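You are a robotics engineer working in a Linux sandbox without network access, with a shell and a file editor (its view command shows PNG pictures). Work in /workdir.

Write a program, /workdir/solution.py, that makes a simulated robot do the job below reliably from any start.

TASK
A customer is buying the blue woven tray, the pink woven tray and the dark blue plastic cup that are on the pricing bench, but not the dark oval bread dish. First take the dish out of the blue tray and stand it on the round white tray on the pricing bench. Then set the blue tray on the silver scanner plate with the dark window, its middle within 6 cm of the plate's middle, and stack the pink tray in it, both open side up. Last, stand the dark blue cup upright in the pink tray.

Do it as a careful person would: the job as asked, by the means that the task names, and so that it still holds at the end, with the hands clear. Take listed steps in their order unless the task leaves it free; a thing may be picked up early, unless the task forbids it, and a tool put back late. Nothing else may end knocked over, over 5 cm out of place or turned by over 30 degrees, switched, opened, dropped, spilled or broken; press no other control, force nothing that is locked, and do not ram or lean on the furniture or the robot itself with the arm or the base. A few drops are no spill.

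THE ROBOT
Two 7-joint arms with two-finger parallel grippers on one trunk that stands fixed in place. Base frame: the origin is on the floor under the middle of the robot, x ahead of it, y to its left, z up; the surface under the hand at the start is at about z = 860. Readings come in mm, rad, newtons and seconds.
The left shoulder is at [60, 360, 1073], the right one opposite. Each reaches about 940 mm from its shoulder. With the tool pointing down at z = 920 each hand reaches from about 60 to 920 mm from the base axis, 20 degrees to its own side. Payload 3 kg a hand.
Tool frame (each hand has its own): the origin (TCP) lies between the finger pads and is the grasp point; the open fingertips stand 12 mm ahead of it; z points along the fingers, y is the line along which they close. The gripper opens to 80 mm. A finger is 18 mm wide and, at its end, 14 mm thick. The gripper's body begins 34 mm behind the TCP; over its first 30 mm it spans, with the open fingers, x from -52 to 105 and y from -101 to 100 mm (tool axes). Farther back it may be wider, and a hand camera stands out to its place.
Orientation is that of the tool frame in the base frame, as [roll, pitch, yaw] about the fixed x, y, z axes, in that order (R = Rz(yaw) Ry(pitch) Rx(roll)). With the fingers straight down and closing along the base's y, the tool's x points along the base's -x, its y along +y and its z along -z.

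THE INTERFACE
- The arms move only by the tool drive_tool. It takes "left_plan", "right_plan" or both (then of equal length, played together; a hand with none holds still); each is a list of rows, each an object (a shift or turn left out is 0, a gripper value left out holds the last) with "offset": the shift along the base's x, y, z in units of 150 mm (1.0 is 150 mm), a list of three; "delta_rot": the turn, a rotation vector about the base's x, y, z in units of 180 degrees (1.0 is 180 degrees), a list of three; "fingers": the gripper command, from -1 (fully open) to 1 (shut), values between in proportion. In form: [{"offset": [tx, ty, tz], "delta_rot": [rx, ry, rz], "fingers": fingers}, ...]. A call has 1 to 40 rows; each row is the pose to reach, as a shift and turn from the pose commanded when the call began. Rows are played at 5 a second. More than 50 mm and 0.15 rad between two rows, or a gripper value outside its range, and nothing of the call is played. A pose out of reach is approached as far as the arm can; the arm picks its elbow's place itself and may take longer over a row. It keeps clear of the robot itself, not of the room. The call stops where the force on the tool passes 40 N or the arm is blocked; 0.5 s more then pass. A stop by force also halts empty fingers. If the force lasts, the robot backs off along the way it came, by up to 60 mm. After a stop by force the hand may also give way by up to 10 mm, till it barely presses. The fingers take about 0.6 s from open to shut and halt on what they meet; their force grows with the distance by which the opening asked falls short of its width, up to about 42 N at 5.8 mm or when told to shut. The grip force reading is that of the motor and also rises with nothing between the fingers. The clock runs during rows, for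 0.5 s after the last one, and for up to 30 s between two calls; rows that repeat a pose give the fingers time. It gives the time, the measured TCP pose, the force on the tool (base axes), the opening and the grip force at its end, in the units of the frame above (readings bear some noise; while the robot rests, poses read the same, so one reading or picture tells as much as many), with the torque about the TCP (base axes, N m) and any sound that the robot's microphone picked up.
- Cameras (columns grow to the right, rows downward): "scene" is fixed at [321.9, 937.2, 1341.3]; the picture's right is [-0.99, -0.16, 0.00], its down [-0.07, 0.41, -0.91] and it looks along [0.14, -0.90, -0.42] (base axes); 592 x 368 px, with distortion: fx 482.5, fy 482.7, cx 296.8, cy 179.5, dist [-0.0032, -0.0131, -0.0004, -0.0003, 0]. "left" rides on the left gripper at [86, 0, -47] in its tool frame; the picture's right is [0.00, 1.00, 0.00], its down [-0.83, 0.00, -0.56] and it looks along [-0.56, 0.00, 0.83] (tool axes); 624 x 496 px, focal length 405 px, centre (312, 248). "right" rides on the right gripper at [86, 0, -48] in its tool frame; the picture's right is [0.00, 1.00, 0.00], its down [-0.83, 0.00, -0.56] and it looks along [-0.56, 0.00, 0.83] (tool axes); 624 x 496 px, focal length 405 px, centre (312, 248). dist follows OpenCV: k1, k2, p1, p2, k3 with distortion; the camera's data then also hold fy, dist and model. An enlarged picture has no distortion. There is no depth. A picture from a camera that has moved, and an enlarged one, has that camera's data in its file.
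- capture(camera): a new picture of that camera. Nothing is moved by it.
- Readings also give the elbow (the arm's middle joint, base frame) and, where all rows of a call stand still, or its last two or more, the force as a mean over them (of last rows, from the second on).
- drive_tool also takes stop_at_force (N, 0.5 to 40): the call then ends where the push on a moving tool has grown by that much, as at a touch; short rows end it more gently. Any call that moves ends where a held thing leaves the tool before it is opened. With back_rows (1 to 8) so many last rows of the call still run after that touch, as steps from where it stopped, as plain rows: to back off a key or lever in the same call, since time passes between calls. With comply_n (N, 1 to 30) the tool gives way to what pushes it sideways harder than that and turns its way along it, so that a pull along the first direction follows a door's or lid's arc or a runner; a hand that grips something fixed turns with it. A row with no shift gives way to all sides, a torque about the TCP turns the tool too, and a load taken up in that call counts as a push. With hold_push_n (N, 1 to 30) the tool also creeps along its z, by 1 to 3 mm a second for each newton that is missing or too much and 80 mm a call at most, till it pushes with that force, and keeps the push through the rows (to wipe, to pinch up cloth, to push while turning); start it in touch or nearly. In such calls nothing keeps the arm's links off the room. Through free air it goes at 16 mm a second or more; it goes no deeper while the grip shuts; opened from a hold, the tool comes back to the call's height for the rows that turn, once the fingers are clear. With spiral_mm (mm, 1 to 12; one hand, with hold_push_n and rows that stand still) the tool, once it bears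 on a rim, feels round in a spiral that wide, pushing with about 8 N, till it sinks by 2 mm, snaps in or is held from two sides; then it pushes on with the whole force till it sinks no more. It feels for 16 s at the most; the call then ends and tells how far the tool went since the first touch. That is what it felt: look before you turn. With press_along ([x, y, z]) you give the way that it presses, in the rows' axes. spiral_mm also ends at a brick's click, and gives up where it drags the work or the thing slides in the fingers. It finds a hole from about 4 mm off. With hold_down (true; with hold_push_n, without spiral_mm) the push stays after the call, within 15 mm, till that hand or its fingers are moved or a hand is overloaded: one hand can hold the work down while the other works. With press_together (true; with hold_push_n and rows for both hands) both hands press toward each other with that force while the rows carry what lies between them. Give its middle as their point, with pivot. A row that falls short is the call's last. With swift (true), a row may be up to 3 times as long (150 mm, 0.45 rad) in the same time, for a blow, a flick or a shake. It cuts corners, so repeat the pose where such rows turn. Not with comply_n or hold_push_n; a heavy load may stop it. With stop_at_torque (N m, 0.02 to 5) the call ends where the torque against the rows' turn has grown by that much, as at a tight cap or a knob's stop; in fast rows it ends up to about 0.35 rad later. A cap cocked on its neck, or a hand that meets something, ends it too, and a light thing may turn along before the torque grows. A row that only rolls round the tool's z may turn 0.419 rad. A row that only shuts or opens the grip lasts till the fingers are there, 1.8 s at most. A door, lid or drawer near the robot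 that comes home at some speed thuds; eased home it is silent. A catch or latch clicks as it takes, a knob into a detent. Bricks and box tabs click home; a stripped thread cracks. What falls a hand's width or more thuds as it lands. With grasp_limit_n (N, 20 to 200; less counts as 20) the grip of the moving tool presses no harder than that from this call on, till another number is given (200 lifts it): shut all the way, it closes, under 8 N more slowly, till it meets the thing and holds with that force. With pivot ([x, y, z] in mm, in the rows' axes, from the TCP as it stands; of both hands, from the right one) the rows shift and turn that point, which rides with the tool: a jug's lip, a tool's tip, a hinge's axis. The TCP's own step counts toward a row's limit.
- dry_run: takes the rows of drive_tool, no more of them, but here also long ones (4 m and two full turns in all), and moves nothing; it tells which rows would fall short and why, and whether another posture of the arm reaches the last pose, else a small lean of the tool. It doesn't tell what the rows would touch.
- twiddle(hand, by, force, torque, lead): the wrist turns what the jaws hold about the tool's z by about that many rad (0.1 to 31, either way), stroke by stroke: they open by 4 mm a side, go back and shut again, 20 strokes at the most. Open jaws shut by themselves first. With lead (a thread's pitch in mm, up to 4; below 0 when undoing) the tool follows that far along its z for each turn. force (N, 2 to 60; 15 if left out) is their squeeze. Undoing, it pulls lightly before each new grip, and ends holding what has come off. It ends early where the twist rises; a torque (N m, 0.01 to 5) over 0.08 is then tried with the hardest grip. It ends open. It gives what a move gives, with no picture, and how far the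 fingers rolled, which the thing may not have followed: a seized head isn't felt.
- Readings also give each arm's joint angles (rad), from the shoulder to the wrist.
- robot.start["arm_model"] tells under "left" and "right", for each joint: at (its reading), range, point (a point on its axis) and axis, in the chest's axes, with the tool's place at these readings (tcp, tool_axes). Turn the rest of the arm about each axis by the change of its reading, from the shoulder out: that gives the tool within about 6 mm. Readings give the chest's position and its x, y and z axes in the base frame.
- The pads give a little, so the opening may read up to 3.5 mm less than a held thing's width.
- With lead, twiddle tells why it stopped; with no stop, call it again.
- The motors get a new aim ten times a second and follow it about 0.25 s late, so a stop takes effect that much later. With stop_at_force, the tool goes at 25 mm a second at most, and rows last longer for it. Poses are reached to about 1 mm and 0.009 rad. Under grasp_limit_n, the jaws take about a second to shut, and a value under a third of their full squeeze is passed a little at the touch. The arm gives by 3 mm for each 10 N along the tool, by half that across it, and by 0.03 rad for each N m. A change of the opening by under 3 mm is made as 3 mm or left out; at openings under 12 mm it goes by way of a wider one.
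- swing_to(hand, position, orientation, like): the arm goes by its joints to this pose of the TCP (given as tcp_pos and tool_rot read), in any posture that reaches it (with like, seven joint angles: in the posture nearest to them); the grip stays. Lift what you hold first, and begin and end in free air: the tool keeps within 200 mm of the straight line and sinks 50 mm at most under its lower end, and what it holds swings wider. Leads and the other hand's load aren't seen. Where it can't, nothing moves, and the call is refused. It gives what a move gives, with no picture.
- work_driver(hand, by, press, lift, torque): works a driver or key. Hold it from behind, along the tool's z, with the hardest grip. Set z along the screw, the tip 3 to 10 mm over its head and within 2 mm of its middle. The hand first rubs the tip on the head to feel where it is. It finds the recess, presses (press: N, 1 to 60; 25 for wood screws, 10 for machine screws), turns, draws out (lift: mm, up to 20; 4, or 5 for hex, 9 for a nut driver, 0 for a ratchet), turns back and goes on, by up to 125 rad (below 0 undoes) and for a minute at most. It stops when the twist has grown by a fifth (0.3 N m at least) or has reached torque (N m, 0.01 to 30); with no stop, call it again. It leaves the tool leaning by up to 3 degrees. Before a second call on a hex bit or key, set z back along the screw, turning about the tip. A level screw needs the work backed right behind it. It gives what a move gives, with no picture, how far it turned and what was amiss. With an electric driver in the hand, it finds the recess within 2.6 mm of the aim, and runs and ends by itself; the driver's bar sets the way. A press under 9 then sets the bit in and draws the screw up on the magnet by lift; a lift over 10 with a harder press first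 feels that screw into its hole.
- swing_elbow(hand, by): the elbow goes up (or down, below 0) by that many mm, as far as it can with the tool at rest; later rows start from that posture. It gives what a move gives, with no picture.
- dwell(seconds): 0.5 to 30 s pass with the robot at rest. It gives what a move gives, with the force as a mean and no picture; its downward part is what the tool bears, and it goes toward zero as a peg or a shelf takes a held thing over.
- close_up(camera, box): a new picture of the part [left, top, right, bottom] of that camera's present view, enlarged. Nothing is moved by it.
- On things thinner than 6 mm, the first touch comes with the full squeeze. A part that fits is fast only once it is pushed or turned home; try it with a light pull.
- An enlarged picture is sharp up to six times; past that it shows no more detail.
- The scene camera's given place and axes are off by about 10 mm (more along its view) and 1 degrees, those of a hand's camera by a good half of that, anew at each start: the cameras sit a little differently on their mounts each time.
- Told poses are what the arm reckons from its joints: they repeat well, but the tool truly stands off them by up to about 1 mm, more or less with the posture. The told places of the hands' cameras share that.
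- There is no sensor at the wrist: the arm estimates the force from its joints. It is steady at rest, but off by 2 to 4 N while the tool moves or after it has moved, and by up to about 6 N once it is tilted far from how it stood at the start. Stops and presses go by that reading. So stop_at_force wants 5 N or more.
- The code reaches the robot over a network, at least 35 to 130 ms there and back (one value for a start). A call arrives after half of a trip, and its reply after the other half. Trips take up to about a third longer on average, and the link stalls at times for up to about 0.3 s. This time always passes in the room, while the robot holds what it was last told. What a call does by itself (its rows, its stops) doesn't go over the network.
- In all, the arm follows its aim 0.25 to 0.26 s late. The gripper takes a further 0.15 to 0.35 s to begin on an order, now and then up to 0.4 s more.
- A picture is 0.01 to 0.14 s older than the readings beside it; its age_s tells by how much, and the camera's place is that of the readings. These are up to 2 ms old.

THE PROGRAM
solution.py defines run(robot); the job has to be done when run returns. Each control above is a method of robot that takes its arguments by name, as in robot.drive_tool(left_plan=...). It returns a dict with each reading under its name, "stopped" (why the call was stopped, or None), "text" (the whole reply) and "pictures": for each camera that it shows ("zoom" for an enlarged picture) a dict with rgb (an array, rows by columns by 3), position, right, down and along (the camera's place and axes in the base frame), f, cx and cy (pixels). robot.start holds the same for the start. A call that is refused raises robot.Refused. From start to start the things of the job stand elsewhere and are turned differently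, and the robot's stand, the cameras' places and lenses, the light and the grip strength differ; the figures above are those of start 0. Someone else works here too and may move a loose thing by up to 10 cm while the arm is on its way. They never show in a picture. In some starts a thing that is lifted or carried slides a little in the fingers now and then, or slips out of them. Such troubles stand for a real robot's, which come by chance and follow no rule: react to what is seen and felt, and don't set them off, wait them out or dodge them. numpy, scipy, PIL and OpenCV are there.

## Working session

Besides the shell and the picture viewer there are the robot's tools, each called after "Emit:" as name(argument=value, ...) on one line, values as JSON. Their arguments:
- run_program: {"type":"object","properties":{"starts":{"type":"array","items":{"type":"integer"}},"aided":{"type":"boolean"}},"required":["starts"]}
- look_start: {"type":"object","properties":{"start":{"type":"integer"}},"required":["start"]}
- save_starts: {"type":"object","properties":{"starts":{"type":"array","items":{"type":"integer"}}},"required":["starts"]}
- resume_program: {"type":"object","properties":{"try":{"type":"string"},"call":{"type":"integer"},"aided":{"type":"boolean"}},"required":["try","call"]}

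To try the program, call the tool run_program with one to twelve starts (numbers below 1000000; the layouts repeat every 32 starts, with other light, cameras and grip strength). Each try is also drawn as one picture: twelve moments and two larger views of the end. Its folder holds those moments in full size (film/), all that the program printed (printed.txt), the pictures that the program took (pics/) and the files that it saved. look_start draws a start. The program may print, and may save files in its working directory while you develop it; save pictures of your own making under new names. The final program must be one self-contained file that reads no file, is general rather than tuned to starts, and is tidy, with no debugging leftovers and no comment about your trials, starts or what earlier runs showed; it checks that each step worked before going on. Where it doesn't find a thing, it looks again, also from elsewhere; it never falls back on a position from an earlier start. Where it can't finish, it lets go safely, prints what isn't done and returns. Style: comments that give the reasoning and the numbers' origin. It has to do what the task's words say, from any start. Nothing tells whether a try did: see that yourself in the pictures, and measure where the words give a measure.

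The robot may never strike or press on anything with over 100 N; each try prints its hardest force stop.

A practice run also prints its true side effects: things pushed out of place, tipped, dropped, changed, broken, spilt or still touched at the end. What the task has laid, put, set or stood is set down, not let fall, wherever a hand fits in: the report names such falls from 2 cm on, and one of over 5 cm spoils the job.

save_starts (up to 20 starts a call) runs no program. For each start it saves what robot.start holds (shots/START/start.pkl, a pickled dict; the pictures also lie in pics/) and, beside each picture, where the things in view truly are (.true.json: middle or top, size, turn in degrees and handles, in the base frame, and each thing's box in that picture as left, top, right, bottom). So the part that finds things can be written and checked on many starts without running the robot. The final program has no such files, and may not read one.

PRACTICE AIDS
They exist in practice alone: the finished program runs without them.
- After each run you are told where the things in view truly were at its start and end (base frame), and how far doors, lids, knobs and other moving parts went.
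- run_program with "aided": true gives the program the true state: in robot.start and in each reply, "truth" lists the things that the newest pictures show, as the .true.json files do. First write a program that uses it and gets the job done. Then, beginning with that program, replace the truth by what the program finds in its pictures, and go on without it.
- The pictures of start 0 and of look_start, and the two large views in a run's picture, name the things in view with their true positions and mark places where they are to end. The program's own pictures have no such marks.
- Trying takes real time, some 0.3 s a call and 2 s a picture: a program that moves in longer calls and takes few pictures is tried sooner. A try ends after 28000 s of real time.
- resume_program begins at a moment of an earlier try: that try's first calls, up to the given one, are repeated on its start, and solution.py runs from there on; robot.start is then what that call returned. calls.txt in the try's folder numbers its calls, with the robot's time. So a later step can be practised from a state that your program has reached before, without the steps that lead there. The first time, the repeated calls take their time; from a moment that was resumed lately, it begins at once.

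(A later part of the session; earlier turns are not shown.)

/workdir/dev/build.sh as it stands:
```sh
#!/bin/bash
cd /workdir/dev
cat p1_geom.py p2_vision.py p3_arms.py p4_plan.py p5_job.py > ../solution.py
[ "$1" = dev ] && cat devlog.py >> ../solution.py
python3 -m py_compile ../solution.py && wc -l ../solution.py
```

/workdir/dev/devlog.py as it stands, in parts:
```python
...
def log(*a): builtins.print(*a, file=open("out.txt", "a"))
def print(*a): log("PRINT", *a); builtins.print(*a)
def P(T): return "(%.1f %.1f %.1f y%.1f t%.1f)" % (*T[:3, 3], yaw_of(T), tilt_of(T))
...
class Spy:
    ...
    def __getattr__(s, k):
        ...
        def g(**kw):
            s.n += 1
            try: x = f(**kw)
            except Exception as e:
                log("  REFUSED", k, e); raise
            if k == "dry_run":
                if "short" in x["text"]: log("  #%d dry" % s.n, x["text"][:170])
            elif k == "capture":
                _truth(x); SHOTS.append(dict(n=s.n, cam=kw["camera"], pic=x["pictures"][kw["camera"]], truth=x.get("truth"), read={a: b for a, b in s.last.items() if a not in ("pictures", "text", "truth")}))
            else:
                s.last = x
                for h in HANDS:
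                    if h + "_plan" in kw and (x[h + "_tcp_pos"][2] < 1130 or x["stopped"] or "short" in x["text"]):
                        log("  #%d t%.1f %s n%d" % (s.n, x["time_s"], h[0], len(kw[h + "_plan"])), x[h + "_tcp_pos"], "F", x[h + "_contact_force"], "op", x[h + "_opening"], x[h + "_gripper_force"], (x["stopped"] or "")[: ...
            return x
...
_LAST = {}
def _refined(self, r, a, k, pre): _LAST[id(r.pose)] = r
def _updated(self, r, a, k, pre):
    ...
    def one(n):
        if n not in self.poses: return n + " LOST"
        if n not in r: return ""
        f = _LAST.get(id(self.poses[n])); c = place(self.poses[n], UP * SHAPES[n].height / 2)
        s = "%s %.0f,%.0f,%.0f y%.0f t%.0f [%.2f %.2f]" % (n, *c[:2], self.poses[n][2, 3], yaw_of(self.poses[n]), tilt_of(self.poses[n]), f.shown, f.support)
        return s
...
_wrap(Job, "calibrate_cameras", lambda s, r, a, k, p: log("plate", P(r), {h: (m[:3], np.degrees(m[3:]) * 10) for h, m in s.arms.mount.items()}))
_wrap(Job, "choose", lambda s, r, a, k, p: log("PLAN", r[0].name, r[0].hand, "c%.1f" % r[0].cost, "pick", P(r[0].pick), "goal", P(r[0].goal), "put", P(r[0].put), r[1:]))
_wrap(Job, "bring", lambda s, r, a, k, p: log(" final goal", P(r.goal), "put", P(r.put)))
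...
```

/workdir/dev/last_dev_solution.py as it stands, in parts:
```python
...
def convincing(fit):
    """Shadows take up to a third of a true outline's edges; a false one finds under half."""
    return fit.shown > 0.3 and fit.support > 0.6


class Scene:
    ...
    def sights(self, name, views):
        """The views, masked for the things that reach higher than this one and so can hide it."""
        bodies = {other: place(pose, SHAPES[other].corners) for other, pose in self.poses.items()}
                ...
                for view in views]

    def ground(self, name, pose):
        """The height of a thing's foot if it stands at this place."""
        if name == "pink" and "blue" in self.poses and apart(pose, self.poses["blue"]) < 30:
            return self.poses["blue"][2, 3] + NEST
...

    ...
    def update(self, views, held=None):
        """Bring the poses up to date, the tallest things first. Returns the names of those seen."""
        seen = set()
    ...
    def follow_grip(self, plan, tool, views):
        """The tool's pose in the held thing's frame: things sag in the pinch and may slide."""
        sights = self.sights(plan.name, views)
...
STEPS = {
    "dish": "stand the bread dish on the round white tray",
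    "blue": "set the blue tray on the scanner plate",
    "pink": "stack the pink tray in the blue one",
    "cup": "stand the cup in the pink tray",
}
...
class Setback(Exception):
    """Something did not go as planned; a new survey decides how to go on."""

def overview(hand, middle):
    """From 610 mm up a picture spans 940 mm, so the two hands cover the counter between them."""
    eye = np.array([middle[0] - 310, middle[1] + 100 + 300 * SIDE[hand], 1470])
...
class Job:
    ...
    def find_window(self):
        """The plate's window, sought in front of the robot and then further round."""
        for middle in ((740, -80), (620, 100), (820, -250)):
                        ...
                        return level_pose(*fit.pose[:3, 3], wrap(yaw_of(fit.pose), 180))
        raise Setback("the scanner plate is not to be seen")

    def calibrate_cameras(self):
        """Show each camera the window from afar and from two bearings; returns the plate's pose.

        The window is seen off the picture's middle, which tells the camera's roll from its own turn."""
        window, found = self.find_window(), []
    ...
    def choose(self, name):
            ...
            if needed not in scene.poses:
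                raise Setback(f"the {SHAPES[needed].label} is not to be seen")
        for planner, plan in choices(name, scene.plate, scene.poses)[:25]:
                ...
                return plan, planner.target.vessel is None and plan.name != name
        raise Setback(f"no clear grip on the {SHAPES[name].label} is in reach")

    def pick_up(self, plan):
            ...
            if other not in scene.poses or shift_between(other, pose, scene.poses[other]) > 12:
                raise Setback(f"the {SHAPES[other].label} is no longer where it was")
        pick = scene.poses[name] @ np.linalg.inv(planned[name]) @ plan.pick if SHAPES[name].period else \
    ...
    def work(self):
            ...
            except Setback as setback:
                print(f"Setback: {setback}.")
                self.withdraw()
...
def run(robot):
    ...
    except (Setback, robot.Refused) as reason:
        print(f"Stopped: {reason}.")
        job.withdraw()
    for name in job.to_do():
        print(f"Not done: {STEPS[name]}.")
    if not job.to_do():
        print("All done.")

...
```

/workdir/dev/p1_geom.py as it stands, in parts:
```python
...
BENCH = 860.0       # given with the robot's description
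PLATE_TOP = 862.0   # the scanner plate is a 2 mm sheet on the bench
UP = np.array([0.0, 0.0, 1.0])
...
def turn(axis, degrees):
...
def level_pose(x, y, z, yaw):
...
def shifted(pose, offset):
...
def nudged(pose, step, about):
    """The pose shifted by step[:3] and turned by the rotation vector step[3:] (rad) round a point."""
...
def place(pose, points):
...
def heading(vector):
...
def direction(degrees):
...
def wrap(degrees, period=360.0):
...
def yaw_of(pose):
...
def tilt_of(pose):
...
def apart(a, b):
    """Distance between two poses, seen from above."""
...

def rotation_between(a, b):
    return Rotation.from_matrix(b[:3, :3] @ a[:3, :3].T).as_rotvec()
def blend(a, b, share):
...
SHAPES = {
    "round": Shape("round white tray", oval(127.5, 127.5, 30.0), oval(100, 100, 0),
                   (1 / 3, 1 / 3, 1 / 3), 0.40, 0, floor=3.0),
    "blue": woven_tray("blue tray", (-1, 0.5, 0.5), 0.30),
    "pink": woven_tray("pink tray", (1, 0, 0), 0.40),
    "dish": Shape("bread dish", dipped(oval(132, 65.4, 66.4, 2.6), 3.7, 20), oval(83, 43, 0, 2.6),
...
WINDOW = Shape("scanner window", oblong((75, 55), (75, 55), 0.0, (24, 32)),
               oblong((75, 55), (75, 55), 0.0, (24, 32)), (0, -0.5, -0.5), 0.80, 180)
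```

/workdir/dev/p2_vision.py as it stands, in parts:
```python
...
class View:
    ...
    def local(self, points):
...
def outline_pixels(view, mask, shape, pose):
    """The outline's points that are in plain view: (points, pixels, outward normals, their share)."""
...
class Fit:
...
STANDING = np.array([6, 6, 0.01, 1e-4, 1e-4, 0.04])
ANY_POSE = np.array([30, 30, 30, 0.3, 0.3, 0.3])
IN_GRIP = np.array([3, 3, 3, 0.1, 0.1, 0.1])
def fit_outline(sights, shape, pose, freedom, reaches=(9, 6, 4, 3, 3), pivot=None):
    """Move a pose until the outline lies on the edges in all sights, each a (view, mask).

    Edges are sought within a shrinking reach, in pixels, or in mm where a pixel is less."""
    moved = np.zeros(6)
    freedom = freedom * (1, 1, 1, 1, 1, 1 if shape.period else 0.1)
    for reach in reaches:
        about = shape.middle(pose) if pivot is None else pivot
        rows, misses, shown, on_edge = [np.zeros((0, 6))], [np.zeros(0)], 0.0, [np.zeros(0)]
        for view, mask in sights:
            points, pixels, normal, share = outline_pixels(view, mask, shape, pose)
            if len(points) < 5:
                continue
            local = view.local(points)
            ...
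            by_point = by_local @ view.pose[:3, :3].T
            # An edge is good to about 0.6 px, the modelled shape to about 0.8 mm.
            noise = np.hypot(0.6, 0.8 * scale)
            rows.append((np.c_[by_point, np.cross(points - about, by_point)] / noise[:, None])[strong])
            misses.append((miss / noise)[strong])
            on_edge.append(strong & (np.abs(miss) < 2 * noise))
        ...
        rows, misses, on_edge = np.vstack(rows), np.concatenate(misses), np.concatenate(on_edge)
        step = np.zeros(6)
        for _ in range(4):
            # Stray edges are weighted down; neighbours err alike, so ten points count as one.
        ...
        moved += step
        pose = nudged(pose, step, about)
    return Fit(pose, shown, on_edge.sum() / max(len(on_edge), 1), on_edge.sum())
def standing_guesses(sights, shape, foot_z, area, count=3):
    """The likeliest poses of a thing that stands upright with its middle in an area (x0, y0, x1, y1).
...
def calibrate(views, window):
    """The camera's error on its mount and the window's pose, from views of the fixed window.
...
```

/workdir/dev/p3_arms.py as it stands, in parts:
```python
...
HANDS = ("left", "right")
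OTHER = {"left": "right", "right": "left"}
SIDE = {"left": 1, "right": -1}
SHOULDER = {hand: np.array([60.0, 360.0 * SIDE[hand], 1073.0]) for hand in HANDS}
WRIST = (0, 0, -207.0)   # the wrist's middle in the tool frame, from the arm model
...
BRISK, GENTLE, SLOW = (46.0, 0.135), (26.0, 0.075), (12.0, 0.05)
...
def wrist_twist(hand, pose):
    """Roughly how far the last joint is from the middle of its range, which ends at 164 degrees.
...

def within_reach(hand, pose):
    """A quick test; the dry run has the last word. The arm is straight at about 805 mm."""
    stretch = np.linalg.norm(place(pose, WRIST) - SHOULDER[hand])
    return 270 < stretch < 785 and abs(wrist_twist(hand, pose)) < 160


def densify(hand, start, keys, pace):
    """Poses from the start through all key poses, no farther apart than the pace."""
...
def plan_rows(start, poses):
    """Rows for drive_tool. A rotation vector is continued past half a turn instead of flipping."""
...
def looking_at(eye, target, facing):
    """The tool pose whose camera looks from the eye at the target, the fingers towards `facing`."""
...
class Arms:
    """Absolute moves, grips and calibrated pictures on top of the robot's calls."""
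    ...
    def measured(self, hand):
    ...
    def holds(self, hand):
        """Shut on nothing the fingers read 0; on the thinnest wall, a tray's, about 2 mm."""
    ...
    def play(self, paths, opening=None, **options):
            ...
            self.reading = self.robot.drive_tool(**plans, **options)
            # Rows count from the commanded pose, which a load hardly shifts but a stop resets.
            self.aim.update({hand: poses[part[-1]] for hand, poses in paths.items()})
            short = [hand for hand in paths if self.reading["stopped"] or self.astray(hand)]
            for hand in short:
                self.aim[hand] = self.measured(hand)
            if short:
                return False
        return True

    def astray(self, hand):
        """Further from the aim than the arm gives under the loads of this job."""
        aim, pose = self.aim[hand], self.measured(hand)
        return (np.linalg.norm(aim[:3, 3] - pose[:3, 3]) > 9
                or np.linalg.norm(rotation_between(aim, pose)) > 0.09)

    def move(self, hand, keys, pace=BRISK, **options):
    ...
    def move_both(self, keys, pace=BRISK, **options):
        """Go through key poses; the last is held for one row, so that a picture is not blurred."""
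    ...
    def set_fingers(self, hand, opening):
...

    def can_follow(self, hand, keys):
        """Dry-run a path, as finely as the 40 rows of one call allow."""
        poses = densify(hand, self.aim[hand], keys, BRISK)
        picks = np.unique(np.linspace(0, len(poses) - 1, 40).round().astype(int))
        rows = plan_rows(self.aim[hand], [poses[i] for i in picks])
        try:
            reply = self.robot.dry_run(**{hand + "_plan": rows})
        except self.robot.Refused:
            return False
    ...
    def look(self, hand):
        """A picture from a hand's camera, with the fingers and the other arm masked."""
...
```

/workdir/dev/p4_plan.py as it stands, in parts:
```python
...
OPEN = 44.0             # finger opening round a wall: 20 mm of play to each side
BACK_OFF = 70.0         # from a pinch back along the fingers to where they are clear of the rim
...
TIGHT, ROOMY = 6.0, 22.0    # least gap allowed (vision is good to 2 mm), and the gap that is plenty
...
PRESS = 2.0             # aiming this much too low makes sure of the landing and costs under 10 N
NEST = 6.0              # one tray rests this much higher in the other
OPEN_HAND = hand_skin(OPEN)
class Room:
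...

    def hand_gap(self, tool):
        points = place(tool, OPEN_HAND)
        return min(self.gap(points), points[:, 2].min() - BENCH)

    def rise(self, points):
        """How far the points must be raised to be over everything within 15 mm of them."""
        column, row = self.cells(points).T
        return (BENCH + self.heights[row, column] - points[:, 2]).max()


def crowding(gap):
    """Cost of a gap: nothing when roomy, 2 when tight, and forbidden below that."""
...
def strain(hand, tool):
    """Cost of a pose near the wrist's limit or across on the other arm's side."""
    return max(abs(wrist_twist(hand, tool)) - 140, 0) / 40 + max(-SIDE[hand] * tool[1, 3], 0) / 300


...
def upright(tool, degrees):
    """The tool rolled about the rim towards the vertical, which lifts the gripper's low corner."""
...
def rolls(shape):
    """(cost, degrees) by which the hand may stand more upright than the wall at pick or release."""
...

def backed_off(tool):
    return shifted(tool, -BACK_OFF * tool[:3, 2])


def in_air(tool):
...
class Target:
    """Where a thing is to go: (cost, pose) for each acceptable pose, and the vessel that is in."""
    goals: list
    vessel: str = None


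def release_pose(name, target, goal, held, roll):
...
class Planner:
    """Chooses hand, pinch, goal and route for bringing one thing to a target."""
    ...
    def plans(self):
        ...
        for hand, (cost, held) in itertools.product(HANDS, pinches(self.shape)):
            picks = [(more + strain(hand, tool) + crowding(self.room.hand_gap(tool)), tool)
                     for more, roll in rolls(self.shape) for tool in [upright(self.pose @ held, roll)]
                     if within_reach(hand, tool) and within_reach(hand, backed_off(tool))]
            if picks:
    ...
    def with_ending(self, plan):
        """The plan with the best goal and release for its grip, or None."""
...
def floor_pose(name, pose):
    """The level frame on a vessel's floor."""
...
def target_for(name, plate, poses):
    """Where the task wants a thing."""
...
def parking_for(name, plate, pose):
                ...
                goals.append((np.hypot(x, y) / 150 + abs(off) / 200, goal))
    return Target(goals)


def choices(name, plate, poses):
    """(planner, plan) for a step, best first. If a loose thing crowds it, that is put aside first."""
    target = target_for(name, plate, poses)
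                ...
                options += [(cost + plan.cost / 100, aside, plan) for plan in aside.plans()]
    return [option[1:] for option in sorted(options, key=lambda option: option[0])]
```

```bash
cd /workdir/dev
python3 - <<'E'
import re
def sub(path, old, new):
    s=open(path).read(); assert s.count(old)==1,(path,old,s.count(old)); open(path,'w').write(s.replace(old,new))

# ---- geometry
sub('p1_geom.py','''def rotation_between(a, b):''','''def turned_like(pose, other, period):
    """The same placing of a symmetric thing, with its frame turned as near the other's as can be."""
    angle = yaw_of(np.linalg.inv(pose) @ other)
    return pose @ level_pose(0, 0, 0, angle - wrap(angle, period) if period else angle)


def rotation_between(a, b):''')

# ---- vision: slack per view
sub('p2_vision.py','''    Edges are sought within a shrinking reach, in pixels, or in mm where a pixel is less."""
    moved = np.zeros(6)
    freedom = freedom * (1, 1, 1, 1, 1, 1 if shape.period else 0.1)
    for reach in reaches:
        about = shape.middle(pose) if pivot is None else pivot
        rows, misses, shown, on_edge = [np.zeros((0, 6))], [np.zeros(0)], 0.0, [np.zeros(0)]
        for view, mask in sights:
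            points, pixels, normal, share = outline_pixels(view, mask, shape, pose)
            if len(points) < 5:
                continue''','''    Edges are sought within a shrinking reach, in pixels, or in mm where a pixel is less. Each
    picture may shift a little by itself: a calibrated camera is still 0.4 mm and 0.0015 rad off."""
    slack = [0.4 + 0.0015 * np.linalg.norm(view.local(pose[:3, 3])) for view, _ in sights]
    freedom = np.r_[freedom * (1, 1, 1, 1, 1, 1 if shape.period else 0.1), np.repeat(slack, 2)]
    moved = np.zeros(len(freedom))
    for reach in reaches:
        about = shape.middle(pose) if pivot is None else pivot
        rows, misses, on_edge, shown = [np.zeros((0, len(moved)))], [[]], [[]], 0.0
        for index, (view, mask) in enumerate(sights):
            own = slice(6 + 2 * index, 8 + 2 * index)
            seen_at = shifted(pose, view.pose[:3, :2] @ moved[own])
            points, pixels, normal, share = outline_pixels(view, mask, shape, seen_at)
            if len(points) < 5:
                continue''')
sub('p2_vision.py','''            # An edge is good to about 0.6 px, the modelled shape to about 0.8 mm.
            noise = np.hypot(0.6, 0.8 * scale)
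            rows.append((np.c_[by_point, np.cross(points - about, by_point)] / noise[:, None])[strong])
''','''            slopes = np.zeros((len(points), len(moved)))
            slopes[:, :6] = np.c_[by_point, np.cross(points - about, by_point)]
            slopes[:, own] = by_local[:, :2]
            # An edge is good to about 0.6 px, the modelled shape to about 0.8 mm.
            noise = np.hypot(0.6, 0.8 * scale)
            rows.append((slopes / noise[:, None])[strong])
''')
sub('p2_vision.py','''        step = np.zeros(6)
        for _ in range(4):''','''        step = np.zeros(len(moved))
        for _ in range(4):''')
sub('p2_vision.py','pose = nudged(pose, step, about)','pose = nudged(pose, step[:6], about)')

# ---- arms
sub('p3_arms.py','''def within_reach(hand, pose):
    """A quick test; the dry run has the last word. The arm is straight at about 805 mm."""
    stretch = np.linalg.norm(place(pose, WRIST) - SHOULDER[hand])
    return 270 < stretch < 785 and abs(wrist_twist(hand, pose)) < 160
''','''def stretch(hand, pose):
    return np.linalg.norm(place(pose, WRIST) - SHOULDER[hand])


def within_reach(hand, pose):
    """A quick test; the dry run has the last word. The arm is folded at 270 mm, straight at 805."""
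    return 270 < stretch(hand, pose) < 785 and abs(wrist_twist(hand, pose)) < 160
''')
sub('p3_arms.py','''            # Rows count from the commanded pose, which a load hardly shifts but a stop resets.
            self.aim.update({hand: poses[part[-1]] for hand, poses in paths.items()})
            short = [hand for hand in paths if self.reading["stopped"] or self.astray(hand)]
            for hand in short:
                self.aim[hand] = self.measured(hand)
            if short:
                return False
        return True

    def astray(self, hand):
        """Further from the aim than the arm gives under the loads of this job."""
        aim, pose = self.aim[hand], self.measured(hand)
        return (np.linalg.norm(aim[:3, 3] - pose[:3, 3]) > 9
                or np.linalg.norm(rotation_between(aim, pose)) > 0.09)
''','''            # Rows count from the commanded pose. A load bends the arm off it, but only a call
            # that is cut short resets it to the measured one.
            if self.reading["stopped"] or "out of reach" in self.reading["text"]:
                self.aim.update({hand: self.measured(hand) for hand in paths})
                return False
            self.aim.update({hand: poses[part[-1]] for hand, poses in paths.items()})
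        return True

    def unwind(self, hand):
        """With the hand in free air, take the start's posture again if the shoulder has wound up.

        Its first and third joints can drift against each other till one of them is at its end."""
        joints = self.reading[hand + "_joint angles"]
        if max(abs(joints[0]), abs(joints[2])) > 0.9:
            try:
                self.reading = self.robot.swing_to(
                    hand=hand, position=self.reading[hand + "_tcp_pos"],
                    orientation=self.reading[hand + "_tool_rot"], like=self.robot.start[hand + "_joint angles"])
            except self.robot.Refused as refusal:
                print(f"The {hand} arm stays as it is: {refusal}")
        self.aim[hand] = self.measured(hand)
''')
sub('p3_arms.py','''    def can_follow(self, hand, keys):
        """Dry-run a path, as finely as the 40 rows of one call allow."""
        poses = densify(hand, self.aim[hand], keys, BRISK)
        picks = np.unique(np.linspace(0, len(poses) - 1, 40).round().astype(int))
        rows = plan_rows(self.aim[hand], [poses[i] for i in picks])
        try:
            reply = self.robot.dry_run(**{hand + "_plan": rows})
''','''    def can_follow(self, hand, keys, other_pose):
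        """Dry-run a path of up to 30 key poses, with the other hand at a given pose."""
        other = OTHER[hand]
        poses = densify(hand, self.aim[hand], keys, (400, 0.8))[:40]
        aside = densify(other, self.aim[other], [other_pose], (400, 0.8))
        aside += aside[-1:] * (len(poses) - len(aside))
        try:
            reply = self.robot.dry_run(**{hand + "_plan": plan_rows(self.aim[hand], poses),
                                          other + "_plan": plan_rows(self.aim[other], aside)})
''')

# ---- planning
sub('p4_plan.py','NEST = 6.0 ','NEST = 5.0 ')
sub('p4_plan.py','''    """Cost of a pose near the wrist's limit or across on the other arm's side."""
    return max(abs(wrist_twist(hand, tool)) - 140, 0) / 40 + max(-SIDE[hand] * tool[1, 3], 0) / 300
''','''    """Cost of a pose near the wrist's limit, so near that the elbow swings out, or on the other arm's side."""
    excess = ((abs(wrist_twist(hand, tool)) - 140) / 40, (330 - stretch(hand, tool)) / 30,
              -SIDE[hand] * tool[1, 3] / 300)
    return np.maximum(excess, 0).sum()
''')
sub('p4_plan.py','''def backed_off(tool):
    return shifted(tool, -BACK_OFF * tool[:3, 2])
''','''def backed_off(tool, distance=BACK_OFF):
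    return shifted(tool, -distance * tool[:3, 2])
''')
sub('p4_plan.py','''    def hand_gap(self, tool):
        points = place(tool, OPEN_HAND)
        return min(self.gap(points), points[:, 2].min() - BENCH)
''','''    def hand_gap(self, tool):
        points = place(tool, OPEN_HAND)
        return min(self.gap(points), points[:, 2].min() - BENCH)

    def approach_gap(self, tool):
        """The hand's least gap at a pinch and on its way in."""
        gap = self.hand_gap(tool)
        return gap if gap < TIGHT else min(gap, self.hand_gap(backed_off(tool)))
''')
sub('p4_plan.py','''crowding(self.room.hand_gap(tool)), tool)
                     for more, roll in rolls(self.shape) for tool in [upright(self.pose @ held, roll)]
                     if within_reach(hand, tool) and within_reach(hand, backed_off(tool))]''','''crowding(self.room.approach_gap(tool)), tool)
                     for more, roll in rolls(self.shape) for tool in [upright(self.pose @ held, roll)]
                     if within_reach(hand, tool) and within_reach(hand, in_air(backed_off(tool)))]''')
sub('p4_plan.py','''    goals: list
    vessel: str = None
''','''    goals: list
    vessel: str = None
    aside: bool = False     # only out of the way for now
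''')
sub('p4_plan.py','''    return Target(goals)
''','''    return Target(goals, aside=True)
''')
sub('p4_plan.py','''    """(planner, plan) for a step, best first. If a loose thing crowds it, that is put aside first."""''',
 '''    """(cost, planner, plan) for each way to do a step, or first to put aside a thing that crowds it."""''')
sub('p4_plan.py','''    return [option[1:] for option in sorted(options, key=lambda option: option[0])]''','''    return options''')
E
cat > p5_job.py <<'E'


# ---------------------------------------------------------------- keeping track of the things

AREA = (200, -750, 1000, 750)   # the part of the bench that the arms can work on
VESSEL = {"dish": "round", "pink": "blue", "cup": "pink"}   # what goes into what


def convincing(fit):
    """Shadows take up to a third of a true outline's edges; a false one finds under half."""
    return fit.shown > 0.3 and fit.support > 0.6


class Scene:
    """Where the things are, as last seen. What is not to be found has no pose."""

    def __init__(self, plate):
        self.plate = plate
        self.poses = {}

    def sights(self, name, views):
        """The views, masked for the things that reach higher than this one and so can hide it."""
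        bodies = {other: place(pose, SHAPES[other].corners) for other, pose in self.poses.items()}
        top = bodies.pop(name)[:, 2].max() if name in bodies else BENCH + SHAPES[name].height
        return [(view, view.mask([body for body in bodies.values() if body[:, 2].max() > top + 3]))
                for view in views]

    def ground(self, name, pose):
        """The height of a thing's foot if it stands at this place."""
        if name == "pink" and "blue" in self.poses and apart(pose, self.poses["blue"]) < 30:
            return self.poses["blue"][2, 3] + NEST
        for vessel in ("pink", "blue", "round") if name in ("dish", "cup") else ():
            if vessel in self.poses and apart(pose, self.poses[vessel]) < 120:
                return floor_pose(vessel, self.poses[vessel])[2, 3]
        return PLATE_TOP if apart(pose, self.plate) < 120 else BENCH

    def refine(self, name, sights, guess):
        """Fit a thing near a guess. It counts as standing unless a free pose fits much better,
        for a free pose can also follow the edge of the thing's shadow."""
        shape = SHAPES[name]
        level = level_pose(*guess[:2, 3], self.ground(name, guess), yaw_of(guess))
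        standing = fit_outline(sights, shape, level, STANDING)
        if standing.support > 0.75:
            return standing
        free = fit_outline(sights, shape, guess, ANY_POSE)
        return free if free.support > standing.support + 0.25 else standing

    def search(self, name, sights):
        guesses = standing_guesses(sights, SHAPES[name], BENCH, AREA)
        return max((self.refine(name, sights, guess) for guess in guesses), key=lambda fit: fit.points)

    def update(self, views, held=None):
        """Bring the poses up to date, the tallest things first. Returns the names of those seen."""
        seen = set()
        for name in ("cup", "dish", "pink", "blue", "round"):
            if name == held:
                continue
            sights, last = self.sights(name, views), self.poses.get(name)
            fit = None if last is None else self.refine(name, sights, last)
            if fit and fit.shown < 0.2:
                continue   # out of sight: no news
            if not fit or fit.support < 0.8:
                other = self.search(name, sights)
                if convincing(other) and (not fit or other.support > fit.support + 0.1):
                    fit = other
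            if fit and convincing(fit):
                self.poses[name] = fit.pose if last is None else turned_like(fit.pose, last, SHAPES[name].period)
                seen.add(name)
            elif fit and fit.shown > 0.3 and fit.support < 0.4:
                del self.poses[name]
        return seen

    def has_moved(self, name, pose):
        """Gone from that pose, or further from it than two sightings of a thing at rest differ."""
        corners = SHAPES[name].corners
        return (name not in self.poses
                or np.linalg.norm(place(pose, corners) - place(self.poses[name], corners), axis=1).max() > 12)

    def follow_grip(self, plan, tool, views):
        """The tool's pose in the held thing's frame: things sag in the pinch and may slide."""
        sights = self.sights(plan.name, views)
        expected = tool @ np.linalg.inv(plan.held)
        fits = []
        for sag, swing in itertools.product((0, 0.07, -0.07), repeat=2):
            guess = nudged(expected, np.r_[0, 0, 0, sag * tool[:3, 0] + swing * tool[:3, 1]], tool[:3, 3])
            fits.append(fit_outline(sights, SHAPES[plan.name], guess, IN_GRIP, pivot=tool[:3, 3]))
        best = max(fits, key=lambda fit: fit.points * (1.15 if fit is fits[0] else 1))
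        self.poses[plan.name] = best.pose if best.support > 0.6 else expected
        return np.linalg.inv(self.poses[plan.name]) @ tool

    def is_done(self, name):
        if name not in self.poses or VESSEL.get(name, name) not in self.poses:
            return False
        pose, below = self.poses[name], self.poses[VESSEL[name]] if name in VESSEL else self.plate
        x, y, z = np.abs(place(np.linalg.inv(below), pose[:3, 3]))
        in_place = {
            "dish": np.hypot(x, y) < 35,   # further out, its foot climbs the round tray's wall
            "blue": np.hypot(x, y) < 55,   # the task's 60 mm, less what vision may be off
            "pink": np.hypot(x, y) < 15 and abs(wrap(yaw_of(pose) - yaw_of(below), 180)) < 6,
            "cup": x < 120 and y < 80,     # on the tray's floor
        }[name]
        return in_place and z < NEST + 10 and tilt_of(pose) < 5


# ---------------------------------------------------------------- the job

STEPS = {
    "dish": "stand the bread dish on the round white tray",
    "blue": "set the blue tray on the scanner plate",
    "pink": "stack the pink tray in the blue one",
    "cup": "stand the cup in the pink tray",
}
TOUCH = 15.0    # N: well over the force reading's drift of 6 N, far under anything that harms
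LANDING = 25.0  # N: that, and what it takes for a wall to turn in the pinch as its thing lands
ROUNDS = 16     # four moves do the job; the rest is for putting aside and for setbacks


class Setback(Exception):
    """Something did not go as planned; a new survey decides how to go on."""


def overview(hand, middle):
    """From 610 mm up a picture spans 940 mm, so the two hands cover the counter between them."""
    eye = np.array([middle[0] - 310, middle[1] + 100 + 300 * SIDE[hand], 1470])
    return looking_at(eye, eye + (128, 0, -600), 0)


def watching(hand, point, busy=()):
    """Looking at a point from the hand's own side, 330 mm clear of the places where the other is busy."""
    side = SIDE[hand]
    y = side * (max(side * spot[1] for spot in (point, *busy)) + 330)
    return looking_at(np.array([np.clip(point[0] - 150, 330, 500), np.clip(y, -600, 500), 1420]), point, -50 * side)


def lookout(plan):
    """Where the free hand waits and watches the goal."""
    return watching(OTHER[plan.hand], plan.goal[:3, 3], [plan.pick[:3, 3]])


class Job:
    def __init__(self, robot):
        self.arms = Arms(robot)
        self.scene = None
        self.failed = []      # picks that ended in a setback
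        self.fallen = set()   # things that slipped and have not been set down since
        self.trail = []       # the way that the held thing has come

    # ---- looking

    def look_from(self, poses):
        if not self.arms.move_both({hand: [pose] for hand, pose in poses.items()}, opening=80):
            for hand, pose in poses.items():   # one arm's trouble has halted both
                self.arms.unwind(hand)
                self.arms.move(hand, [pose], opening=80)
        return [self.arms.look(hand) for hand in poses]

    def find_window(self):
        """The plate's window, sought in front of the robot and then further round."""
        for middle in ((740, -80), (620, 100), (820, -250)):
            views = self.look_from({hand: overview(hand, middle) for hand in HANDS})
            for view in views[::-1]:
                sights = [(view, view.mask([]))]
                for guess in standing_guesses(sights, WINDOW, PLATE_TOP, AREA):
                    fit = fit_outline(sights, WINDOW, guess, STANDING)
                    if fit.shown > 0.8 and fit.support > 0.7:
                        return level_pose(*fit.pose[:3, 3], wrap(yaw_of(fit.pose), 180))
        raise Setback("the scanner plate is not to be seen")

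    def calibrate_cameras(self):
        """Show each camera the window from afar and from two bearings; returns the plate's pose.

        The window is seen off the picture's middle, which tells the camera's roll from its own turn."""
        window, found = self.find_window(), []
        middle = window[:3, 3]
        for hand in HANDS:
            views = []
            for aside, askance in ((-35, -110), (25, 110)):
                bearing = heading(middle - SHOULDER[hand]) + aside * SIDE[hand]
                point = middle + askance * SIDE[hand] * direction(bearing + 90)
                poses = [looking_at(middle - back * direction(bearing) + 330 * UP, point, bearing)
                         for back in range(230, 430, 20)]
                views += self.look_from({hand: next((p for p in poses if within_reach(hand, p)), poses[-1])})
            views += self.look_from({hand: overview(hand, middle)})
            self.arms.mount[hand], plate = calibrate(views, window)
            found.append(plate)
        return blend(*found, 0.5)

    def survey(self):
        """Find all things afresh, looking again from elsewhere while one is missing."""
        scene, middle = self.scene, self.scene.plate[:3, 3]
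        views = self.look_from({hand: overview(hand, middle) for hand in HANDS})
        for hand in HANDS:
            self.arms.unwind(hand)
        for offset in ((-150, 0), (-250, 400), (0, 300), None):
            if len(scene.poses) < len(SHAPES):
                scene.update(views)   # what stands in what is known only after a first pass
            seen = scene.update(views) | ({"blue"} if scene.is_done("pink") else set())
            if len(seen) == len(SHAPES) or not offset:
                break
            views += self.look_from({hand: watching(hand, middle + (offset[0], offset[1] * SIDE[hand], 0))
                                     for hand in HANDS})
        scene.poses = {name: pose for name, pose in scene.poses.items() if name in seen}

    def look_round(self, held=None):
        views = [self.arms.look(hand) for hand in HANDS]
        grip = held and self.scene.follow_grip(held, self.arms.measured(held.hand), views)
        self.scene.update(views, held=held and held.name)
        return grip

    # ---- one move of one thing

    def choose(self, name):
        """The best plan for a step that the arm can follow. Picks like ones that failed cost more."""
        for needed in (name, VESSEL.get(name, name)):
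            if needed not in self.scene.poses:
                raise Setback(f"the {SHAPES[needed].label} is not to be seen")

        def cost(option):
            pick = option[2].pick
            return option[0] + 1.5 * sum(apart(pick, old) < 40 and np.linalg.norm(rotation_between(pick, old)) < 0.8
                                         for old in self.failed)

        for _, planner, plan in sorted(choices(name, self.scene.plate, self.scene.poses), key=cost):
            route = planner.route(plan, planner.pose)
            if route:
                hover = backed_off(plan.pick)
                keys = [in_air(hover), hover, plan.pick, *route[:-1:len(route) // 20 + 1], route[-1], plan.put]
                if self.arms.can_follow(plan.hand, keys, lookout(plan)):
                    return plan, planner.target
        raise Setback(f"no clear grip on the {SHAPES[name].label} is in reach")

    def pick_up(self, plan):
        """Go in along the fingers, pinch and lift. Anything may be moved meanwhile, so look twice:
        from above all things, and with the fingertips 10 mm over the rim."""
        arms, scene, hand, name = self.arms, self.scene, plan.hand, plan.name
        label, planned = SHAPES[name].label, dict(scene.poses)
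        hover = backed_off(plan.pick)
        if not (arms.move_both({hand: [in_air(hover)], OTHER[hand]: [lookout(plan)]})
                and arms.move(hand, [hover], opening=OPEN)):
            raise Setback(f"the hand was stopped on its way to the {label}")
        for distance in (37, 0):
            self.look_round()
            for other, pose in planned.items():
                if scene.has_moved(other, pose):
                    raise Setback(f"the {SHAPES[other].label} is no longer where it was")
            pick = scene.poses[name] @ np.linalg.inv(planned[name]) @ plan.pick
            if not arms.move(hand, [backed_off(pick, distance)], GENTLE, stop_at_force=TOUCH):
                raise Setback(f"the fingers met something at the {label}")
        arms.set_fingers(hand, 0)
        if not arms.holds(hand):
            raise Setback(f"the fingers missed the {label}")
        self.trail = [pick]
        self.carry(plan, [shifted(scene.poses[name] @ plan.held, 30 * UP)], SLOW)

    def carry(self, plan, keys, pace, may_end_short=0.0, **options):
        arms, label = self.arms, SHAPES[plan.name].label
        arms.move(plan.hand, keys, pace, **options)
        if not arms.holds(plan.hand):
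            self.fallen.add(plan.name)
            raise Setback(f"the {label} slipped out of the fingers")
        left = [np.linalg.norm(key[:3, 3] - arms.aim[plan.hand][:3, 3]) for key in keys]
        self.trail += keys[:np.argmin(left) + 1]
        if left[-1] > may_end_short + 5:
            raise Setback(f"the {label} was held up on its way")

    def bring(self, plan, target):
        """Carry the held thing over its goal, looking again at both after every long way."""
        scene, name = self.scene, plan.name
        for _ in range(4):
            known = dict(scene.poses)
            plan = replace(plan, cost=0, pick=self.arms.aim[plan.hand], held=self.look_round(plan))
            if VESSEL.get(name, name) not in scene.poses and not target.aside:
                raise Setback(f"the {SHAPES[VESSEL[name]].label} is no longer where it was")
            poses = {**known, **scene.poses}
            target = replace(target, goals=[(0, plan.goal)]) if target.aside else target_for(name, scene.plate, poses)
            planner = Planner(scene.plate, poses, name, target)
            plan = planner.with_ending(plan)
            route = plan and planner.route(plan, poses[name])
            if not route:
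                break
            self.carry(plan, route, GENTLE)
            if apart(plan.goal, poses[name]) < 40:
                return plan
        raise Setback(f"there is no clear way for the {SHAPES[name].label}")

    def set_down(self, plan):
        level = plan.goal @ plan.held
        # Stay level for as long as the gripper's low corner allows: it rises 1.7 mm a degree of roll.
        roll = np.degrees(np.linalg.norm(rotation_between(level, plan.put)))
        low = shifted(level, (plan.put[2, 3] - level[2, 3] + 1.7 * roll + PRESS) * UP)
        # A thing that has slid down in the pinch lands early, and after a stop the hand yields 10 mm.
        self.carry(plan, [low, plan.put], SLOW, may_end_short=20, stop_at_force=LANDING)
        self.let_go(plan.hand, level)
        self.scene.poses[plan.name] = plan.goal
        self.fallen.discard(plan.name)

    def put_back(self, plan):
        """Return the held thing the way it came; if that fails too, lower it till it stands."""
        arms, hand, pick = self.arms, plan.hand, self.trail[0]
        if not arms.move(hand, [arms.aim[hand]] + self.trail[:0:-1], GENTLE):
            pick = shifted(arms.aim[hand], (pick[2, 3] - arms.aim[hand][2, 3]) * UP)
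        arms.move(hand, [pick], SLOW, stop_at_force=LANDING)
        self.scene.poses[plan.name] = pick @ np.linalg.inv(plan.held)

    def let_go(self, hand, along):
        """Open and leave along the wall, so that the rim cannot catch on the outer pad."""
        self.arms.set_fingers(hand, OPEN)
        clear = shifted(self.arms.aim[hand], -BACK_OFF * along[:3, 2])
        self.arms.move(hand, [clear], GENTLE)
        self.arms.move(hand, [in_air(self.arms.aim[hand])])

    def move_thing(self, plan, target):
        try:
            self.pick_up(plan)
            self.set_down(self.bring(plan, target))
        except (Setback, self.arms.robot.Refused):
            self.failed.append(plan.pick)
            if self.arms.holds(plan.hand):
                self.put_back(plan)
            self.let_go(plan.hand, self.arms.aim[plan.hand])
            raise

    # ---- the whole

    def to_do(self):
        """The steps not seen to be done. What fell into its place is set down again properly,
        except for the pink tray, which no finger can take out of the blue one."""
        return [name for name in STEPS
                if not (self.scene and self.scene.is_done(name)) or name in self.fallen - {"pink"}]

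    def work(self):
        self.scene = Scene(self.calibrate_cameras())
        self.survey()
        for _ in range(ROUNDS):
            if not self.to_do():
                return
            try:
                self.move_thing(*self.choose(self.to_do()[0]))
            except (Setback, self.arms.robot.Refused) as setback:
                print(f"Setback: {setback}.")
            self.survey()


def run(robot):
    job = Job(robot)
    try:
        job.work()
    except (Setback, robot.Refused) as reason:
        print(f"Stopped: {reason}.")
    for name in job.to_do():
        print(f"Not done: {STEPS[name]}.")
    if not job.to_do():
        print("All done.")
E
python3 - <<'E'
def sub(path, old, new):
    s=open(path).read(); assert s.count(old)==1,(path,old,s.count(old)); open(path,'w').write(s.replace(old,new))
sub('/workdir/dev/devlog.py','''def _refined(self, r, a, k, pre): _LAST[id(r.pose)] = r''','''def _refined(self, r, a, k, pre): _LAST[tuple(r.pose[:3, 3].round(4))] = r''')
sub('/workdir/dev/devlog.py','''_LAST.get(id(self.poses[n]))''','''_LAST.get(tuple(self.poses[n][:3, 3].round(4))) or Fit(None, -1, -1, 0)''')
sub('/workdir/dev/devlog.py','''P(r[0].put), r[1:]))''','''P(r[0].put), "ASIDE" * r[1].aside))''')
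sub('/workdir/dev/devlog.py','''                s.last = x
''','''                s.last = x
                if k == "swing_to": log("  #%d swing" % s.n, kw["hand"], x[kw["hand"] + "_joint angles"], x["stopped"])
''')
E
./build.sh dev; cat t5.py
```

```text
1303 ../solution.py
exec(open('/workdir/dev/off.py').read())
import json,glob
def layout(n):
    T={}
    for f in glob.glob('/workdir/shots/%d/pics/*.true.json'%n):
        th=[t for t in json.load(open(f))['things'] if not(t['name']=='woven tray' and (t['centre'][1]>700 or abs(t['centre'][2]-891)>3))]
        T.update(truth_poses(th))
    return T
if __name__=='__main__':
  for n in map(int,sys.argv[1:]) if len(sys.argv)>1 else range(32):
    T=layout(n)
    if len(T)<6: print(n,'missing',T.keys()); continue
    plate=T.pop('plate'); out=[]; t=time.time()
    for name in ('dish','blue','pink','cup'):
        for k in range(3):
            ch=choices(name,plate,T); r=None
            for pl,p in ch:
                r=pl.route(p,T[p.name])
                if r: break
            if not r: out.append(name+' NONE %d'%len(ch)); break
            pk=max((x@np.linalg.inv(p.held))[2,3] for x in r)-BENCH
            lean=180-tilt_of(p.pick)
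            out.append('%s%s %s c%.1f l%.0f/%d g%.0f/%.0f h%.0f t%.0f'%(p.name[:4],'' if p.name==name else '(PARK)',p.hand[0],p.cost,lean,180-tilt_of(p.put),pl.room.hand_gap(p.pick),pl.beside.hand_gap(p.put),pk,turn_needed(p.hand,p.pick,p.put))+(' s%.0f,%.0f,%.0f'%(*(p.goal[:2,3]-plate[:2,3]),wrap(yaw_of(p.goal)-90,180)) if name in('blue','cup') else ''))
            T[p.name]=p.goal
            if p.name==name: break
    print(n,' | '.join(out),'%.0fs'%(time.time()-t),flush=True)
```

```bash
cd /workdir/dev; cat > sub.py <<'E'
def sub(path, old, new):
    path='/workdir/dev/'+path
    s=open(path).read(); assert s.count(old)==1,(path,old,s.count(old)); open(path,'w').write(s.replace(old,new))
E
python3 - <<'E'
from sub import sub
sub('p5_job.py','''Returns the names of those seen."""
        seen = set()
''','''Returns the names of those
        that are neither seen nor hidden at their last place."""
        doubtful = set()
''')
sub('p5_job.py','''                seen.add(name)
            elif fit and fit.shown > 0.3 and fit.support < 0.4:
                del self.poses[name]
        return seen
''','''            elif not fit or fit.shown > 0.3:
                doubtful.add(name)
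                if fit and fit.support < 0.4:
                    del self.poses[name]
        return doubtful
''')
sub('p5_job.py','''            seen = scene.update(views) | ({"blue"} if scene.is_done("pink") else set())
            if len(seen) == len(SHAPES) or not offset:
''','''            doubtful = scene.update(views)
            if not (doubtful and offset):
''')
sub('p5_job.py','if name in seen}','if name not in doubtful}')
sub('devlog.py','''        if n not in r: return ""
''','''        if n in r: return n + " DOUBT"
        if pre["poses"].get(n) is self.poses[n]: return ""
''')
sub('t5.py','ch=choices(name,plate,T);','ch=[o[1:] for o in sorted(choices(name,plate,T),key=lambda o:o[0])];')
E
./build.sh dev; nproc; for k in 0 1 2 3; do (python3 t5.py $(seq $((k*8)) $((k*8+7))) > /tmp/t5_$k.txt 2>&1 &) ; done; sleep 100; cat /tmp/t5_?.txt | cut -c1-250
```

```text
1306 ../solution.py
2
0 dish r c2.1 l16/30 g15/22 h81 t-90 | blue r c2.8 l26/20 g22/14 h83 t75 s-30,-30,-15 | pink l c1.4 l21/20 g22/22 h83 t83 | cup l c1.5 l5/5 g22/22 h88 t15 s-30,-30,-75 18s
1 dish r c2.1 l16/30 g15/22 h81 t-90 | blue r c4.6 l26/15 g22/14 h89 t-83 s45,0,7 | pink l c1.2 l26/20 g22/18 h83 t-74 | cup r c1.7 l5/5 g22/22 h88 t7 s45,0,-83 28s
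2 dish r c2.1 l16/30 g15/22 h81 t-90 | blue r c3.8 l26/20 g22/14 h89 t-75 s15,-15,15 | pink l c1.5 l26/20 g22/22 h83 t-163 | cup r c2.0 l5/5 g22/22 h88 t-15 s15,-15,75 18s
3 dish r c2.1 l16/30 g15/22 h81 t-90 | blue r c0.9 l26/26 g22/14 h83 t90 s-15,0,-0 | pink l c0.4 l26/20 g22/22 h85 t-12 | cup l c1.8 l5/5 g22/22 h88 t0 s-15,45,90 20s
8 dish r c2.1 l16/30 g15/22 h81 t-90 | blue r c1.4 l21/26 g18/15 h94 t90 s15,0,-0 | pink l c0.7 l26/20 g22/22 h83 t-81 | cup l c1.6 l5/5 g22/22 h88 t30 s15,0,-60 20s
9 dish r c2.1 l16/30 g15/22 h81 t-90 | blue r c1.9 l26/20 g22/14 h88 t90 s30,0,-0 | pink l c1.0 l21/20 g19/22 h85 t6 | cup l c2.1 l5/5 g22/22 h88 t60 s5,45,-30 21s
10 dish r c2.1 l16/30 g15/22 h81 t-90 | blue r c1.0 l26/20 g22/19 h83 t90 s-15,0,-0 | pink l c0.4 l26/20 g22/22 h83 t-14 | cup l c1.6 l5/5 g22/22 h88 t30 s-15,0,-60 20s
11 dish r c2.1 l16/30 g15/22 h81 t-90 | blue r c1.1 l26/20 g22/17 h83 t90 s0,15,-0 | pink l c0.3 l26/20 g22/22 h83 t-17 | cup l c1.5 l5/5 g22/22 h88 t0 s0,15,90 21s
16 dish r c2.1 l16/30 g15/22 h81 t-90 | blue r c1.4 l21/26 g18/15 h94 t90 s15,0,-0 | pink l c0.3 l26/20 g22/22 h83 t-23 | cup l c1.5 l5/5 g22/22 h88 t30 s15,0,-60 18s
17 dish r c2.2 l16/30 g15/22 h81 t-90 | blue r c1.3 l26/26 g22/22 h77 t-75 s15,0,15 | pink l c0.4 l26/20 g22/22 h85 t37 | cup l c1.7 l5/5 g22/22 h88 t15 s-9,-6,-75 17s
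18 dish r c2.1 l16/30 g15/22 h81 t-90 | blue r c0.9 l26/26 g22/14 h83 t90 s-15,0,-0 | pink l c0.2 l26/20 g22/22 h83 t69 | cup l c1.3 l5/5 g22/22 h88 t-0 s-15,0,90 16s
19 dish r c2.1 l16/30 g15/22 h81 t-90 | blue r c1.5 l26/26 g22/16 h89 t-83 s15,15,7 | pink l c0.4 l26/20 g22/22 h83 t-28 | cup l c1.7 l5/5 g22/22 h88 t67 s15,15,-23 21s
20 dish r c2.1 l16/30 g15/22 h81 t-90 | blue r c0.9 l26/20 g22/18 h89 t90 s0,0,-0 | pink l c0.6 l26/20 g22/22 h83 t-33 | cup r c1.5 l5/5 g22/22 h88 t0 s0,0,90 19s
24 dish r c2.1 l16/30 g15/22 h81 t-90 | blue r c4.4 l26/20 g22/12 h89 t-83 s45,0,7 | pink l c0.8 l26/20 g22/22 h83 t-50 | cup r c1.6 l5/5 g22/22 h88 t7 s45,0,-83 25s
25 dish r c2.1 l16/30 g15/22 h81 t-90 | blue r c0.6 l26/26 g22/16 h89 t90 s0,0,-0 | pink l c0.5 l26/20 g22/22 h83 t-99 | cup l c1.5 l5/5 g22/22 h89 t30 s0,0,-60 18s
26 dish r c2.1 l16/30 g15/22 h81 t-90 | blue r c1.0 l26/20 g22/20 h83 t90 s-15,0,-0 | pink l c0.2 l26/20 g22/22 h83 t20 | cup l c1.4 l5/5 g22/22 h88 t-0 s-15,0,90 19s
27 dish r c2.1 l16/30 g15/22 h81 t-90 | blue r c3.7 l26/20 g22/14 h90 t-83 s30,-15,7 | pink l c2.0 l26/20 g22/22 h83 t25 | cup r c2.3 l5/5 g22/22 h88 t7 s30,-15,-83 18s
```

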